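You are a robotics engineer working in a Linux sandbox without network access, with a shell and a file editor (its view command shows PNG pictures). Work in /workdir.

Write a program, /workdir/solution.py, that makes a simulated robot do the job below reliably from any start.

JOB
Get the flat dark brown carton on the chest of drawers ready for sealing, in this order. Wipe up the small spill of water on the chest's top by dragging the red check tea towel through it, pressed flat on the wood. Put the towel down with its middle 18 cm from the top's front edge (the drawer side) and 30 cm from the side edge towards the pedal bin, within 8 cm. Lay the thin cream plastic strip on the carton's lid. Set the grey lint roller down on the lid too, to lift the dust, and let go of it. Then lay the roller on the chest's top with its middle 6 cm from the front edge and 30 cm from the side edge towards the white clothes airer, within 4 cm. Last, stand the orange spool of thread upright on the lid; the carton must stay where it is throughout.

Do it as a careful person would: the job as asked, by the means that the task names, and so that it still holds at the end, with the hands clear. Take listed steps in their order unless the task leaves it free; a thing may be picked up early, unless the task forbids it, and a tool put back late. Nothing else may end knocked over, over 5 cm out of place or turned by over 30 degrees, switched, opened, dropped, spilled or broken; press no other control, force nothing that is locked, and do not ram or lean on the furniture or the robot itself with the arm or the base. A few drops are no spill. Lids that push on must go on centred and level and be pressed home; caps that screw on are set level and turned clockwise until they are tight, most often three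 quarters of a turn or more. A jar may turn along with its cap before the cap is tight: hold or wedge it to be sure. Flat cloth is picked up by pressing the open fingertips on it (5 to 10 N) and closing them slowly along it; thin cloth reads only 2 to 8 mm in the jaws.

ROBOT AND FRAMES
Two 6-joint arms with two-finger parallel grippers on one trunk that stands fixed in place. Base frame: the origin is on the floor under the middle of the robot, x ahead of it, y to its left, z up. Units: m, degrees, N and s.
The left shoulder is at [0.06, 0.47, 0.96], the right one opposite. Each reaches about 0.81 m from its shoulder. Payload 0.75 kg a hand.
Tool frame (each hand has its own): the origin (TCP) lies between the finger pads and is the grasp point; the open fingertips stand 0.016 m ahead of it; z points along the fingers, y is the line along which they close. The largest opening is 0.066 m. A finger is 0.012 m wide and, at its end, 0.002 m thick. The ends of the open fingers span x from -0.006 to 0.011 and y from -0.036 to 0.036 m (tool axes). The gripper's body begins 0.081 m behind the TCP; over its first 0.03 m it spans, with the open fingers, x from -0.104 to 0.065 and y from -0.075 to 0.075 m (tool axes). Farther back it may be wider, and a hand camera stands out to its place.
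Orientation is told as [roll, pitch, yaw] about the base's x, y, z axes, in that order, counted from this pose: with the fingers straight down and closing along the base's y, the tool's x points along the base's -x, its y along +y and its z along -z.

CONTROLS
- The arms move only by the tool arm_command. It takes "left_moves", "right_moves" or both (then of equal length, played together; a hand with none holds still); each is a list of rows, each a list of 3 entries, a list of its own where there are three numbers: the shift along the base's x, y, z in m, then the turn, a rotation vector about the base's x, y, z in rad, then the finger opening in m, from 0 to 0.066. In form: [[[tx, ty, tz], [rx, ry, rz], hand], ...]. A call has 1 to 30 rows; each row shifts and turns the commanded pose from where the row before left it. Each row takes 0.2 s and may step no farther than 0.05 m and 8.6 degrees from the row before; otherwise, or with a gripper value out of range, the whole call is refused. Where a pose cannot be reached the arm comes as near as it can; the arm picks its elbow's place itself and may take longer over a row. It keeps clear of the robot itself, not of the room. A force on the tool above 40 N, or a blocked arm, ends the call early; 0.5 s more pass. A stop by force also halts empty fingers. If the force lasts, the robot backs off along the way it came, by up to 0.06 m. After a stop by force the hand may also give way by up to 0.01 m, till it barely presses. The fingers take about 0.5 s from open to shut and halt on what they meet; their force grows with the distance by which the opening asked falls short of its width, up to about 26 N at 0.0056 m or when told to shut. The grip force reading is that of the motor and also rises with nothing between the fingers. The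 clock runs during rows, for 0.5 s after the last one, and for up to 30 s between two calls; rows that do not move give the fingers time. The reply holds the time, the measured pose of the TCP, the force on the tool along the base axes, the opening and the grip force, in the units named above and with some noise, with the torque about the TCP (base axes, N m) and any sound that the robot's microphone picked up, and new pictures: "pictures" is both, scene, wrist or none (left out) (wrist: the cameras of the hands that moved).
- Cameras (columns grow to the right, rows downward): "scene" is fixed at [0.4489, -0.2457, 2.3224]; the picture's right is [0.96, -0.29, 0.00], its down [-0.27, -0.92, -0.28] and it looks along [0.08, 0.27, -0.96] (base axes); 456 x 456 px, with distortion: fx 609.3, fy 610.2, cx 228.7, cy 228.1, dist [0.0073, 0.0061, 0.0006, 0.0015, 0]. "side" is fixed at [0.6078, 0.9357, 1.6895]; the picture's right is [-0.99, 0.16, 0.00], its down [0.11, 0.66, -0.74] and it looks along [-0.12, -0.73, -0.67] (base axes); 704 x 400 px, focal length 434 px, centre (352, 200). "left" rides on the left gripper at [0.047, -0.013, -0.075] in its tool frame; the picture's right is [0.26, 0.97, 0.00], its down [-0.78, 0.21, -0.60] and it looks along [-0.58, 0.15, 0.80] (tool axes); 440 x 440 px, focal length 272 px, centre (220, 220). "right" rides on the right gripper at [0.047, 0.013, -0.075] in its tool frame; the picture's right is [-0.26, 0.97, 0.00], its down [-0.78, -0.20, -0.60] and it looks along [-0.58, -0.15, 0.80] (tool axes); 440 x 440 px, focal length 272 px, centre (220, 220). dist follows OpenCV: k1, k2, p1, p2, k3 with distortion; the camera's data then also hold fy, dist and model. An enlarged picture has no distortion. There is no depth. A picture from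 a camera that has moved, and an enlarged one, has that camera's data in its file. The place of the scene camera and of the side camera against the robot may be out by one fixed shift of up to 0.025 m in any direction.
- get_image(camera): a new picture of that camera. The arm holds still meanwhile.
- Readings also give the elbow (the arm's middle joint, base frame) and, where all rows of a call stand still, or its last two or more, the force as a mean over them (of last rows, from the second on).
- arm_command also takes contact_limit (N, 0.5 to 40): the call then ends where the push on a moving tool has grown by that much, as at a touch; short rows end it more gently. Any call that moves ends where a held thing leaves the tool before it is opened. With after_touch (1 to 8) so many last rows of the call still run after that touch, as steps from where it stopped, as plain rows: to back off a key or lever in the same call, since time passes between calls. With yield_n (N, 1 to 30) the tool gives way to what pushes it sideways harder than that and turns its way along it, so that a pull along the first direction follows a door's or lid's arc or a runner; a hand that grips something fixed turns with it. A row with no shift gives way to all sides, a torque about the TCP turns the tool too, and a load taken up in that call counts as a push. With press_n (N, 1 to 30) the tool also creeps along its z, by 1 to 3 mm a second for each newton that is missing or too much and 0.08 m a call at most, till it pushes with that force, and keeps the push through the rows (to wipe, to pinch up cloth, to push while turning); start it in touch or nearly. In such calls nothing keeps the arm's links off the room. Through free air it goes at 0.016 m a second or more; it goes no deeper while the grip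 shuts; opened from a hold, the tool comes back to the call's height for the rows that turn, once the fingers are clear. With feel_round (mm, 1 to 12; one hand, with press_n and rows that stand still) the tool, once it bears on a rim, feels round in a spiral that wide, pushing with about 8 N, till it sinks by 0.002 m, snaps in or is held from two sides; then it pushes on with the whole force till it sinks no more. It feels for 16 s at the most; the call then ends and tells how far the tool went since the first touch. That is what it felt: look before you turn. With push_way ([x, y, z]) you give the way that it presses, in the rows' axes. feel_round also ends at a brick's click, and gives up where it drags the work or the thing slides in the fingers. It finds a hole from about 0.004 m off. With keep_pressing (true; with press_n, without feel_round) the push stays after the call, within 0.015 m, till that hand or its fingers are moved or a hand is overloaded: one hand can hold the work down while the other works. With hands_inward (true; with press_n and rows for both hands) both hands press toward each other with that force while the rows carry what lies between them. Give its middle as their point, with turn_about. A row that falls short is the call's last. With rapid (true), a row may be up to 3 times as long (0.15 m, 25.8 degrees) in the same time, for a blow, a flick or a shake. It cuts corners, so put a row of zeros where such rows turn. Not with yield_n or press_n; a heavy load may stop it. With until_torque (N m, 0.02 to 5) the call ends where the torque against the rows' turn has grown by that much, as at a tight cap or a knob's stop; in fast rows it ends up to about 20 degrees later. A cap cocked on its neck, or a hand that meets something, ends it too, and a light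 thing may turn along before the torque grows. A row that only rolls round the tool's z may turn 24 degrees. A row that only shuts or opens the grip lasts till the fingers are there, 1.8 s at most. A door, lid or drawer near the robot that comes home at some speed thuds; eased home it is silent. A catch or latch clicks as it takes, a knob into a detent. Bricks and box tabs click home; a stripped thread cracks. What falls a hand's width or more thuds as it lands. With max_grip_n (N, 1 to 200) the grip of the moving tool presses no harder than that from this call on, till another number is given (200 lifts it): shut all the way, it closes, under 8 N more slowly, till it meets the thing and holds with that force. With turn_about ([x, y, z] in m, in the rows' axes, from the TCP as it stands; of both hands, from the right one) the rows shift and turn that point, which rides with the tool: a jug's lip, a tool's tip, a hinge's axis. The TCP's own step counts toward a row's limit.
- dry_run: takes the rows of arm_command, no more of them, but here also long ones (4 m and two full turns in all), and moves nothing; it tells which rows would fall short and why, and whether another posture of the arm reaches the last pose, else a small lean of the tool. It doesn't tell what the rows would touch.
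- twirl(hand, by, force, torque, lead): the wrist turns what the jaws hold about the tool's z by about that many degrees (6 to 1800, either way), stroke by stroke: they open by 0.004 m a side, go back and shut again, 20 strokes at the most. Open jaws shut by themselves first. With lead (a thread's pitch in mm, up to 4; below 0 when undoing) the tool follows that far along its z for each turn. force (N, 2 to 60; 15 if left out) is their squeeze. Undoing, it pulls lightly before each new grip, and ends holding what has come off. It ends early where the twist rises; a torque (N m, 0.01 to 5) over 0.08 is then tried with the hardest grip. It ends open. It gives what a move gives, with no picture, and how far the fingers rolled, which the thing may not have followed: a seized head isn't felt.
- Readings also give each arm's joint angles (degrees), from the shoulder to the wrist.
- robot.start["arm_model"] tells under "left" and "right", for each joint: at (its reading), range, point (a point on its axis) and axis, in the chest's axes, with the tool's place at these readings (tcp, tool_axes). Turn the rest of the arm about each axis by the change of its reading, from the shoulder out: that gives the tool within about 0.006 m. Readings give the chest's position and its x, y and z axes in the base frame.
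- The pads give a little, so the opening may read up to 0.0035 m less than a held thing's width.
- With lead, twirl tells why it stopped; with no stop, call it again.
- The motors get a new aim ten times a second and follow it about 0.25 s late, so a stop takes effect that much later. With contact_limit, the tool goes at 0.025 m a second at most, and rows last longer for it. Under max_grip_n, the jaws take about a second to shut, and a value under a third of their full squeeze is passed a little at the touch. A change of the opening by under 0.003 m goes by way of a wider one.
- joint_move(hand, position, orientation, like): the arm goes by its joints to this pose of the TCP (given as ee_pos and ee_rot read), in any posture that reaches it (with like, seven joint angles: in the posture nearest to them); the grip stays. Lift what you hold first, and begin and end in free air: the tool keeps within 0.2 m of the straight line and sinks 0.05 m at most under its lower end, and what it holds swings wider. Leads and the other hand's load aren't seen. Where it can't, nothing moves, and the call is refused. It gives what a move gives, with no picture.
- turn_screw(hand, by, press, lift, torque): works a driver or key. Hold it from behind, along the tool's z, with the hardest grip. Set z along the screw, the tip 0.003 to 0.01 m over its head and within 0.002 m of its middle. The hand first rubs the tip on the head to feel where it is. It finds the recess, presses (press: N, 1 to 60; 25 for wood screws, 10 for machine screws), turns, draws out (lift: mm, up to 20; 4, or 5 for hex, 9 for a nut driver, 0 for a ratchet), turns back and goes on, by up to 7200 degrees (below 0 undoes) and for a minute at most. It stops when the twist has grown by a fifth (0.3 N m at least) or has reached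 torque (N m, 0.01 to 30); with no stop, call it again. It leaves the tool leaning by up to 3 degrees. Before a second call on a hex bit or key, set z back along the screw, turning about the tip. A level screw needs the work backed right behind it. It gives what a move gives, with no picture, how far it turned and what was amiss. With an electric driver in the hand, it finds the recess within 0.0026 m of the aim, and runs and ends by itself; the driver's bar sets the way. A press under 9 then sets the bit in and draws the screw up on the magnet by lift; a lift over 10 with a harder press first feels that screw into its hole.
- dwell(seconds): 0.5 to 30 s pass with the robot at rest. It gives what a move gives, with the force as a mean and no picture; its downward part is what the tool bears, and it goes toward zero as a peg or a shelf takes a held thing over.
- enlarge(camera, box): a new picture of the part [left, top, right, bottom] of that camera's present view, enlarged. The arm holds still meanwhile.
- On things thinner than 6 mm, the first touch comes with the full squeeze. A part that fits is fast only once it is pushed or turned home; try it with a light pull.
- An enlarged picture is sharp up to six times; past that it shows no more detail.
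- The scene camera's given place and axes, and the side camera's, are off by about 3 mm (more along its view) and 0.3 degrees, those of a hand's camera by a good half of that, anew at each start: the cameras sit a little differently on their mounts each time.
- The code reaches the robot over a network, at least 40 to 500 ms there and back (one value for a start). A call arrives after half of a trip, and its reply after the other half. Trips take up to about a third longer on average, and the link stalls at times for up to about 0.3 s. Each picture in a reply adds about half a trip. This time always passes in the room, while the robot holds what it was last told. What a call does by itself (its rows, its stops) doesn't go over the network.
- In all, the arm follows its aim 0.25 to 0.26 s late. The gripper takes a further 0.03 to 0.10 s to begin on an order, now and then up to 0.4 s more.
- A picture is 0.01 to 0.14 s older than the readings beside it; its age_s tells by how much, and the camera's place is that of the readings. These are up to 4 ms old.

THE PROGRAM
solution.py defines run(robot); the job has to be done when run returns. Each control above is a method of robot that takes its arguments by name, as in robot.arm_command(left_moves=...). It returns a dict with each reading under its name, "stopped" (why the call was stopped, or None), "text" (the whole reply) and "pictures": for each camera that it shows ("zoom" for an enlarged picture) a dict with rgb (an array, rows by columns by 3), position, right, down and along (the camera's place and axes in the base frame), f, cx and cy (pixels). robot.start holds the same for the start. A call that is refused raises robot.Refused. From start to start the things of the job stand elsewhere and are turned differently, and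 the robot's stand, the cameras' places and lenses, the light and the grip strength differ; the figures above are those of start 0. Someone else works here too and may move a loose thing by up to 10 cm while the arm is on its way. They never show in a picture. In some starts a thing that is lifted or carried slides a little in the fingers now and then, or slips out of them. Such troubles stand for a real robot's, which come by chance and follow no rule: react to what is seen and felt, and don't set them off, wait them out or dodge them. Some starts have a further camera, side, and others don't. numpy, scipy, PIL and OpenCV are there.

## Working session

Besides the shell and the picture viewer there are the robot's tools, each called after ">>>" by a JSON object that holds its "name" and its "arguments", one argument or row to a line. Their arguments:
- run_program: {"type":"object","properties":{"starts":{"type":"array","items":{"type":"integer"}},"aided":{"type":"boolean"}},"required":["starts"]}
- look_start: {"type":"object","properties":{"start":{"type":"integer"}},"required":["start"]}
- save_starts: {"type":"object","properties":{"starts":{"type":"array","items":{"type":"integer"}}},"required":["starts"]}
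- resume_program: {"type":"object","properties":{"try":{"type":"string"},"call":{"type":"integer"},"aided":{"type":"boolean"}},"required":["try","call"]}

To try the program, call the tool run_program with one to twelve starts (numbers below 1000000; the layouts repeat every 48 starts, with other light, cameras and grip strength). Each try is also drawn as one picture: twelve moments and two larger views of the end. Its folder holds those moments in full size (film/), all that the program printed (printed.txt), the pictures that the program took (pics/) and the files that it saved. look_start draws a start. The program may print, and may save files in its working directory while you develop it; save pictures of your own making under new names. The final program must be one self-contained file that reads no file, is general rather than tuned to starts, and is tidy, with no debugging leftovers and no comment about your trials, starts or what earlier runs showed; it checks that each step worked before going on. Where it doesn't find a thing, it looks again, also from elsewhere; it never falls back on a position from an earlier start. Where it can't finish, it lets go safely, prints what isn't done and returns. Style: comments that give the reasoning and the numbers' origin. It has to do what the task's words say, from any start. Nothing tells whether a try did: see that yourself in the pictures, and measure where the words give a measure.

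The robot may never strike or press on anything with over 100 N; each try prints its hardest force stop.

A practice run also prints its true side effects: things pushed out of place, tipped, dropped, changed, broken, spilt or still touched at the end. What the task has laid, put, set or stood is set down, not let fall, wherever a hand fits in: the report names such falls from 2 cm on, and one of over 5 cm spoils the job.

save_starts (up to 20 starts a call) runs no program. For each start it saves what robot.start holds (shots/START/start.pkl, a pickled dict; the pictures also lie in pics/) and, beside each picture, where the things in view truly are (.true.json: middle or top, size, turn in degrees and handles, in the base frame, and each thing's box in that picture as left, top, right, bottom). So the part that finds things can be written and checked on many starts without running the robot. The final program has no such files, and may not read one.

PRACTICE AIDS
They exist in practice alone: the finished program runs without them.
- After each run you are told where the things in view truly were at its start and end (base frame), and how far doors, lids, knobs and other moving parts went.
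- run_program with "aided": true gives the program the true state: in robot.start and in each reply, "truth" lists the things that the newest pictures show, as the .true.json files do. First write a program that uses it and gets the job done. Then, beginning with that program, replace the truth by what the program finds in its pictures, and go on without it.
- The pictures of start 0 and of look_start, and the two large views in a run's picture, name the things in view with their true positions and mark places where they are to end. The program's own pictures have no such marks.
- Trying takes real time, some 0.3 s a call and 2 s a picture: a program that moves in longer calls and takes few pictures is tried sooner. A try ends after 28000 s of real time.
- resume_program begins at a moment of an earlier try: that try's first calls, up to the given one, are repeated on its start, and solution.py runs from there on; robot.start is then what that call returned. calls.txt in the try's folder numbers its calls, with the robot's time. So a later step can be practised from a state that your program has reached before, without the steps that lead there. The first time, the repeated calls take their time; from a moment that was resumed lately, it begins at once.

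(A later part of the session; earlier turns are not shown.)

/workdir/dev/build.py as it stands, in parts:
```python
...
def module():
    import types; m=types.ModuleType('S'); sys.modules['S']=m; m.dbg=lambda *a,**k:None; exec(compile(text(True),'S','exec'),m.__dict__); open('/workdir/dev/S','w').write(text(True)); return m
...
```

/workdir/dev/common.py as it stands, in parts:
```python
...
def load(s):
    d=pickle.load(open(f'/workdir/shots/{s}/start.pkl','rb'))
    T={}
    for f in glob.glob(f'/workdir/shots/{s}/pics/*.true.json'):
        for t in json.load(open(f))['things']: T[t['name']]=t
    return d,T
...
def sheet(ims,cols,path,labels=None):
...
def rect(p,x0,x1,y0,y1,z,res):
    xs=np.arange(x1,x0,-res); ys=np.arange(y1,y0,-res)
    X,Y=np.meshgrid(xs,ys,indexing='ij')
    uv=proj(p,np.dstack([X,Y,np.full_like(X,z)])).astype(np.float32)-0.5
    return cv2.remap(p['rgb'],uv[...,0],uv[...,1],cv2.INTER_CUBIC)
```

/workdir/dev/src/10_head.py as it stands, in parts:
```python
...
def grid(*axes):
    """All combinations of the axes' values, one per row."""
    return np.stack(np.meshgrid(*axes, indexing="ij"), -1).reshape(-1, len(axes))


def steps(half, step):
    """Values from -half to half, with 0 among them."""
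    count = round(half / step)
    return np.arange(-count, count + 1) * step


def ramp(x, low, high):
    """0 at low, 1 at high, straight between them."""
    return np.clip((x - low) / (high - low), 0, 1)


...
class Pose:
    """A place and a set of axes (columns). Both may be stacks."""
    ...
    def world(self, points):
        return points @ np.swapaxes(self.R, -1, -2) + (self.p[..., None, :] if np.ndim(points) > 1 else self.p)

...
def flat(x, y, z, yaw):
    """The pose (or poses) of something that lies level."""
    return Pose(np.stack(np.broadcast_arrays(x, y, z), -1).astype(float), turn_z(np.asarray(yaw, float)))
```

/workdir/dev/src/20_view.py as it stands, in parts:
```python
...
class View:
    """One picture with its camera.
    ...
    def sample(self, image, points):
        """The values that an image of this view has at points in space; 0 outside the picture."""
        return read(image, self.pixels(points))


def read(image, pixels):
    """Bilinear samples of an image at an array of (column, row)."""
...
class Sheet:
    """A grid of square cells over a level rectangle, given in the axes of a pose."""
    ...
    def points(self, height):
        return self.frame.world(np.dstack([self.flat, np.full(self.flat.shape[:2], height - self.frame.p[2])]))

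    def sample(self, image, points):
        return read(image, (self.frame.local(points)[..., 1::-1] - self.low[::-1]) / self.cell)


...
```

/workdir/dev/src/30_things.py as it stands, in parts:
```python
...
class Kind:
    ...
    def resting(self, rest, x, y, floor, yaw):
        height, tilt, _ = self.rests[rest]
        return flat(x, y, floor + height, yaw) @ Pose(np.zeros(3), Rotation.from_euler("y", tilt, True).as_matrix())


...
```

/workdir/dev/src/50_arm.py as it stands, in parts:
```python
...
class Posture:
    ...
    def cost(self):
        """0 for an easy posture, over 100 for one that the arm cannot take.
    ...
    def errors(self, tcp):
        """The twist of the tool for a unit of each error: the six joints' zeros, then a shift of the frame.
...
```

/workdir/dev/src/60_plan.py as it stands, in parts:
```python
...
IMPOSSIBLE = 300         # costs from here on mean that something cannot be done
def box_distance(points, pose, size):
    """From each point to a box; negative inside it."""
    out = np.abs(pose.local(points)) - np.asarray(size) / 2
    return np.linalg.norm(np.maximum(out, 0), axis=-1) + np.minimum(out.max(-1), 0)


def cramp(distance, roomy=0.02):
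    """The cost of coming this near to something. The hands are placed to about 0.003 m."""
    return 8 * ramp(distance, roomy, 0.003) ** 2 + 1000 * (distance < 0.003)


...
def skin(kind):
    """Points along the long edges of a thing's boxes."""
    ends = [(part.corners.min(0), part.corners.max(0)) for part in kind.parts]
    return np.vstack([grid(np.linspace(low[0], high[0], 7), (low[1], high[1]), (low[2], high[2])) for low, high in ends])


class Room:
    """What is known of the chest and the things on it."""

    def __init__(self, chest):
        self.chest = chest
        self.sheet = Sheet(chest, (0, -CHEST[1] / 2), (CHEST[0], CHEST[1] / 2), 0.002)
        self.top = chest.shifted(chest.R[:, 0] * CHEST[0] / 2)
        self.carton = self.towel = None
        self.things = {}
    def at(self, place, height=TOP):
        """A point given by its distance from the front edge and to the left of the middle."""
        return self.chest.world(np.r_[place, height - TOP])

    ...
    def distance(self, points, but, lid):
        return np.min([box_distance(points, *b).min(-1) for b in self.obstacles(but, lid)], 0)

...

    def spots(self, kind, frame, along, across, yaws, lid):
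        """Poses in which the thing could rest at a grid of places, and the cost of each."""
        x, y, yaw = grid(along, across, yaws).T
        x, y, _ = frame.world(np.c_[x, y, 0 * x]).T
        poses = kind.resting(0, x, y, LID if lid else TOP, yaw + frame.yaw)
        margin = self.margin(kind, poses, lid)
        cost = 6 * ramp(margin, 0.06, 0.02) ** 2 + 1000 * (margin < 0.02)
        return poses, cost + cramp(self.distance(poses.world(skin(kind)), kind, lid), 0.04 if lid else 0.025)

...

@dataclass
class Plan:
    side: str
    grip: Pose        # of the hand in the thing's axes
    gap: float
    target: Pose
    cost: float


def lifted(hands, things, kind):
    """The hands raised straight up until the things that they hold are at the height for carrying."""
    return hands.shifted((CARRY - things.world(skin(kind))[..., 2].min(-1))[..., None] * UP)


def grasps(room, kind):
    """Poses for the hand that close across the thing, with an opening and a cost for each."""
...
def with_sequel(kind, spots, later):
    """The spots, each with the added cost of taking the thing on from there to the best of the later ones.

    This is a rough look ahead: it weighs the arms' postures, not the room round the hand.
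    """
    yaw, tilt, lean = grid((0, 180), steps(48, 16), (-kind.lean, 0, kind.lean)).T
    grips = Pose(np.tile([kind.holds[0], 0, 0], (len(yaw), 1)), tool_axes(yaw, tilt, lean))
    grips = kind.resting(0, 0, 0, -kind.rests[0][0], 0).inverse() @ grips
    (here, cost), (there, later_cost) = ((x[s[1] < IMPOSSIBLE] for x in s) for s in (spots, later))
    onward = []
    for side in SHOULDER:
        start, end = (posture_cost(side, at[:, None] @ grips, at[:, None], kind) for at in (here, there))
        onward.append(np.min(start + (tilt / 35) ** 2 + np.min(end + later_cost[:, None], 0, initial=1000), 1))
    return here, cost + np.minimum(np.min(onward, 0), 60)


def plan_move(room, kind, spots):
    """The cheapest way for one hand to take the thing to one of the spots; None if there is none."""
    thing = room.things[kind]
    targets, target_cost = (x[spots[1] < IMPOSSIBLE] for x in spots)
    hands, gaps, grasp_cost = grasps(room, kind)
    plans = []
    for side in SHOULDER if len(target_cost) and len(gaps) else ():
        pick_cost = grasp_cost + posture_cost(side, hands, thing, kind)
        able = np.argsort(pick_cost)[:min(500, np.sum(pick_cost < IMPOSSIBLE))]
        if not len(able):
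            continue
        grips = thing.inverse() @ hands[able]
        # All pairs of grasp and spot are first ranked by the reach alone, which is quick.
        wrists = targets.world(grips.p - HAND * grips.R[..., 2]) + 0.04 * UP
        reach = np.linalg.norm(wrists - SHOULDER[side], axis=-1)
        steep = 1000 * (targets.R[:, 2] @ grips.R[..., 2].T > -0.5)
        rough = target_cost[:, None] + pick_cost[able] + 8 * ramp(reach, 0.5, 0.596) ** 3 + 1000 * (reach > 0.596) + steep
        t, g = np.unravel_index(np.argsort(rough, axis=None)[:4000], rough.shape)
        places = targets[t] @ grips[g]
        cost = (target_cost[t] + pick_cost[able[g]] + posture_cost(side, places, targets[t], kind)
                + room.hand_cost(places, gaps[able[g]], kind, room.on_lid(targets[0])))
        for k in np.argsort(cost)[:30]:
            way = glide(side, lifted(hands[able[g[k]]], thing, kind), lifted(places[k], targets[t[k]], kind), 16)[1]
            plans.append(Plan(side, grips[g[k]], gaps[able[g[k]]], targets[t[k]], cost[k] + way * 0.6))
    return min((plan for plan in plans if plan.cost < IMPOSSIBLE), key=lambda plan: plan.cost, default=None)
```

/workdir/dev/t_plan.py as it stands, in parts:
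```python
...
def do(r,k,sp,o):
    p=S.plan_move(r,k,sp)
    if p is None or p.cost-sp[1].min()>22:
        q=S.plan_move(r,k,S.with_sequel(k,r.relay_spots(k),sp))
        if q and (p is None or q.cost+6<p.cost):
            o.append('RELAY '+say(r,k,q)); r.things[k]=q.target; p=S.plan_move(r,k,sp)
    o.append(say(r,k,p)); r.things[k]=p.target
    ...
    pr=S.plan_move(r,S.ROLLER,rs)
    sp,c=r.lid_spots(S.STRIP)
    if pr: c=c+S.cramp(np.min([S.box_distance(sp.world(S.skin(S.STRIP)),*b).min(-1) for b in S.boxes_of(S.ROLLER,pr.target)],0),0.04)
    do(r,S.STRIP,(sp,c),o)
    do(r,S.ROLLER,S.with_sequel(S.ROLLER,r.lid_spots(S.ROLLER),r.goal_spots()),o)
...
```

```bash
cd /workdir/dev; python - <<'E'
p='src/60_plan.py'; t=open(p).read()
t=t.replace('''class Room:''','''@dataclass
class Spots:
    """Poses that a thing could be put in, and the cost of each."""
    poses: Pose
    cost: np.ndarray

    def plus(self, cost):
        possible = self.cost + cost < IMPOSSIBLE
        return Spots(self.poses[possible], (self.cost + cost)[possible])

    def off(self, point):
        return np.linalg.norm((self.poses.p - point)[:, :2], axis=1)


class Room:''')
a=t.index("    def spots(self"); b=t.index("@dataclass\nclass Plan")
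t=t[:a]+'''    def spots(self, kind, frame, along, across, turn, lid):
        """The poses in which the thing has support and room, on a grid of places and yaws."""
        x, y, yaw = grid(along, across, np.arange(0, 360, turn)).T
        x, y, _ = frame.world(np.c_[x, y, 0 * x]).T
        poses = kind.resting(0, x, y, LID if lid else TOP, yaw + frame.yaw)
        margin = self.margin(kind, poses, lid)
        return Spots(poses, 6 * ramp(margin, 0.06, 0.02) ** 2 + 1000 * (margin < 0.02)).plus(
            cramp(self.distance(poses.world(skin(kind)), kind, lid), 0.04 if lid else 0.025))

    def lid_spots(self, kind):
        spots = self.spots(kind, self.carton, steps(0.15, 0.015), steps(0.075, 0.015), 15, True)
        return spots.plus(6 * spots.off(self.carton.p))

    def goal_spots(self):
        """For the roller: near the goal, with its head on bare wood. Half of the tolerance is left for errors."""
        spots = self.spots(ROLLER, self.chest, *(g + steps(0.02, 0.005) for g in ROLLER_GOAL), 10, False)
        off = spots.off(self.at(ROLLER_GOAL))
        bare = ndimage.distance_transform_edt(~self.towel) * self.sheet.cell
        bare = self.sheet.sample(bare, spots.poses.world(np.outer(np.linspace(*ROLLER.feet, 5), (1, 0, 0)))).min(1)
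        return spots.plus(3 * (off / 0.02) ** 2 + 1000 * (off > 0.021) + 25 * ramp(bare, 0.025, 0) ** 2)

    def relay_spots(self, kind):
        """Places on the top where a thing can wait for a new grasp. The roller's goal is not among them."""
        spots = self.spots(kind, self.chest, np.arange(0.05, 0.2, 0.02), steps(0.36, 0.02), 15, False)
        return spots.plus(1000 * (spots.off(self.at(ROLLER_GOAL)) < ROLLER_WITHIN + 0.03))


'''+t[b:]
t=t.replace('''    (here, cost), (there, later_cost) = ((x[s[1] < IMPOSSIBLE] for x in s) for s in (spots, later))
''','').replace("at[:, None] @ grips, at[:, None], kind) for at in (here, there))","s.poses[:, None] @ grips, s.poses[:, None], kind) for s in (spots, later))").replace("later_cost[:, None]","later.cost[:, None]").replace("return here, cost + np.minimum(np.min(onward, 0), 60)","return spots.plus(np.minimum(np.min(onward, 0), 60))")
t=t.replace("(x[spots[1] < IMPOSSIBLE] for x in spots)","spots.poses, spots.cost")
open(p,'w').write(t)
p='t_plan.py'; t=open(p).read()
t=t.replace("sp[1].min()","sp.cost.min()").replace("sp,c=r.lid_spots","sp=r.lid_spots").replace("c=c+S.cramp(np.min([S.box_distance(sp.world","sp=sp.plus(S.cramp(np.min([S.box_distance(sp.poses.world").replace("0),0.04)","0),0.04))").replace("(sp,c),o","sp,o")
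open(p,'w').write(t)
E
(timeout 550 python t_plan.py 0 1 2 3 6 7 9 10 11 12 > ../v/a.txt 2>&1 &  timeout 550 python t_plan.py 13 17 18 19 25 26 27 29 31 32 > ../v/b.txt 2>&1; wait); cat ../v/a.txt ../v/b.txt
```

```text
0 str l c15 g54 x72 t50 l0 r44/55 >24,-24,135 | rol l c10 g66 x-50 t36 l8 r38/53 >12,-22,-60 | rol l c 3 g66 x-50 t40 l0 r52/42 >6,-10,-10 | spo r c 3 g66 x4 t40 l0 r37/50 >13,-29,30 11s
1 str r c 6 g42 x-50 t36 l8 r35/52 >25,-26,45 | rol l c16 g66 x-50 t50 l8 r39/54 >10,-20,-45 | rol l c 6 g66 x-50 t50 l8 r53/47 >6,-10,-10 | spo r c 2 g66 x4 t20 l0 r43/52 >13,-29,-45 11s
2 str r c12 g28 x-70 t37 l12 r36/51 >25,-24,41 | rol l c16 g66 x-50 t45 l0 r40/53 >11,-17,-49 | rol l c 8 g66 x-50 t46 l8 r53/49 >6,-9,0 | spo r c 2 g66 x4 t30 l0 r33/50 >13,-26,-4 11s
3 str r c12 g34 x0 t12 l12 r30/47 >16,-23,30 | rol r c 8 g66 x-35 t46 l8 r51/48 >28,-24,-150 | rol r c 7 g66 x-35 t26 l8 r54/40 >5,-9,-20 | spo r c 1 g66 x4 t20 l0 r32/50 >24,-26,0 12s
Traceback (most recent call last):
  File "/workdir/dev/t_plan.py", line 27, in <module>
    do(r,S.ROLLER,S.with_sequel(S.ROLLER,r.lid_spots(S.ROLLER),r.goal_spots()),o)
    ~~^^^^^^^^^^^^^^^^^^^^^^^^^^^^^^^^^^^^^^^^^^^^^^^^^^^^^^^^^^^^^^^^^^^^^^^^^^^
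  File "/workdir/dev/t_plan.py", line 18, in do
    o.append(say(r,k,p)); r.things[k]=p.target
                                      ^^^^^^^^
AttributeError: 'NoneType' object has no attribute 'target'
13 str r c 7 g42 x-67 t30 l0 r35/52 >31,-29,0 | rol r c 9 g66 x-35 t47 l16 r52/47 >19,-22,-120 | rol r c 4 g66 x-35 t17 l16 r52/39 >6,-10,-10 | spo r c 2 g66 x4 t10 l0 r46/48 >13,-23,-45 12s
17 str r c20 g28 x69 t32 l12 r45/53 >19,-28,-150 | RELAY rol l c19 g66 x-34 t28 l24 r38/48 >5,-2,75 | rol r c20 g66 x-39 t54 l24 r53/46 >12,-26,30 | rol r c 7 g66 x-54 t46 l24 r46/50 >6,-11,10 | spo r c 6 g66 x4 t40 l0 r39/53 >12,-23,30 15s
18 str r c11 g42 x-68 t28 l12 r38/51 >25,-32,37 | rol l c25 g66 x-54 t50 l24 r37/57 >11,-24,-38 | rol r c 5 g66 x-53 t34 l24 r50/48 >6,-10,0 | spo r c 1 g66 x4 t20 l0 r37/50 >13,-33,-8 12s
19 str r c19 g28 x-72 t41 l12 r40/54 >26,-24,48 | rol l c 9 g66 x-50 t35 l0 r40/51 >10,-19,-42 | rol l c 3 g66 x-50 t35 l0 r51/45 >6,-10,0 | spo r c 3 g66 x4 t40 l0 r36/50 >12,-28,33 11s
25 str r c12 g34 x16 t19 l12 r45/53 >10,-26,77 | RELAY rol l c12 g66 x-33 t31 l24 r41/48 >5,6,75 | rol r c10 g66 x-50 t50 l8 r52/46 >21,-33,47 | rol r c 5 g66 x-35 t35 l0 r52/49 >6,-11,10 | spo r c 2 g66 x4 t30 l0 r34/51 >16,-30,-13 15s
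26 str r c10 g42 x-46 t23 l12 r42/53 >17,-32,-0 | rol l c20 g66 x-53 t42 l24 r43/57 >10,-20,-30 | rol r c 5 g66 x-53 t34 l24 r51/48 >6,-10,0 | spo r c 4 g66 x4 t20 l0 r45/52 >12,-26,-45 12s
27 str r c11 g28 x4 t19 l12 r34/50 >17,-20,-180 | rol r c 5 g66 x-51 t34 l16 r50/42 >19,-29,0 | rol r c 0 g66 x-35 t15 l0 r50/34 >6,-10,0 | spo r c 1 g66 x4 t10 l0 r42/49 >13,-28,0 11s
29 str r c 6 g54 x60 t8 l8 r46/51 >19,-30,161 | RELAY rol l c 7 g66 x-35 t17 l16 r36/47 >5,4,30 | rol r c 6 g66 x-50 t46 l8 r49/50 >25,-24,-19 | rol r c 3 g66 x-51 t29 l16 r52/45 >6,-10,0 | spo r c 1 g66 x4 t10 l0 r33/49 >15,-35,-4 15s
31 str r c16 g54 x-37 t46 l12 r39/52 >22,-29,30 | rol l c15 g66 x-50 t50 l0 r38/53 >10,-20,-60 | rol l c 5 g66 x-50 t50 l0 r53/46 >6,-10,-10 | spo r c 4 g66 x4 t40 l0 r38/52 >13,-26,15 11s
32 str r c 5 g34 x-4 t19 l12 r37/50 >19,-33,29 | RELAY rol l c 5 g66 x-35 t31 l8 r35/47 >5,2,90 | rol r c 4 g66 x-50 t36 l8 r49/44 >27,-37,29 | rol r c 2 g66 x-35 t26 l8 r50/48 >6,-10,0 | spo r c 2 g66 x4 t20 l0 r31/47 >13,-28,14 15s
```

```bash
cd /workdir/dev; cat > t_spill0.py <<'E'
from common import *; import build,time,sys; S=build.module()
sh=pickle.load(open('shifts.pkl','rb')); ims=[]; L=[]
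for s in [0,1,2,4,7,8,10,11,12,13,14,18,22,25,28,33]:
    d,T=load(s); O=np.array(T['chest of drawers top']['top'])-[0.223,0,0]
    v=S.View(d['pictures']['scene'],S.Pose(sh[s],np.eye(3))); ch=S.flat(*O,0)
    q=S.Sheet(ch,(0,-0.15),(0.13,0.2),0.0015); c=v.sample(v.colour,q.points(0.95))[::-1,::-1]
    p=dict(d['pictures']['scene']); p['position']=p['position']+sh[s]
    rgb=rect(p,O[0],O[0]+0.131,O[1]-0.15,O[1]+0.2005,0.95,0.0015)[:c.shape[0],:c.shape[1]]
    g=lambda x,k:np.dstack([np.clip(128+(x-np.median(x))*k,0,255)]*3)
    ims.append(np.vstack([np.clip(rgb*1.3,0,255),g(c[...,1],1200),g(c[...,2],450),g((c[...,1]+c[...,2])/2,700)])); L.append(s)
sheet(ims,8,'../v/t.png',L)
E
python t_spill0.py
```

```text
(no output)
```

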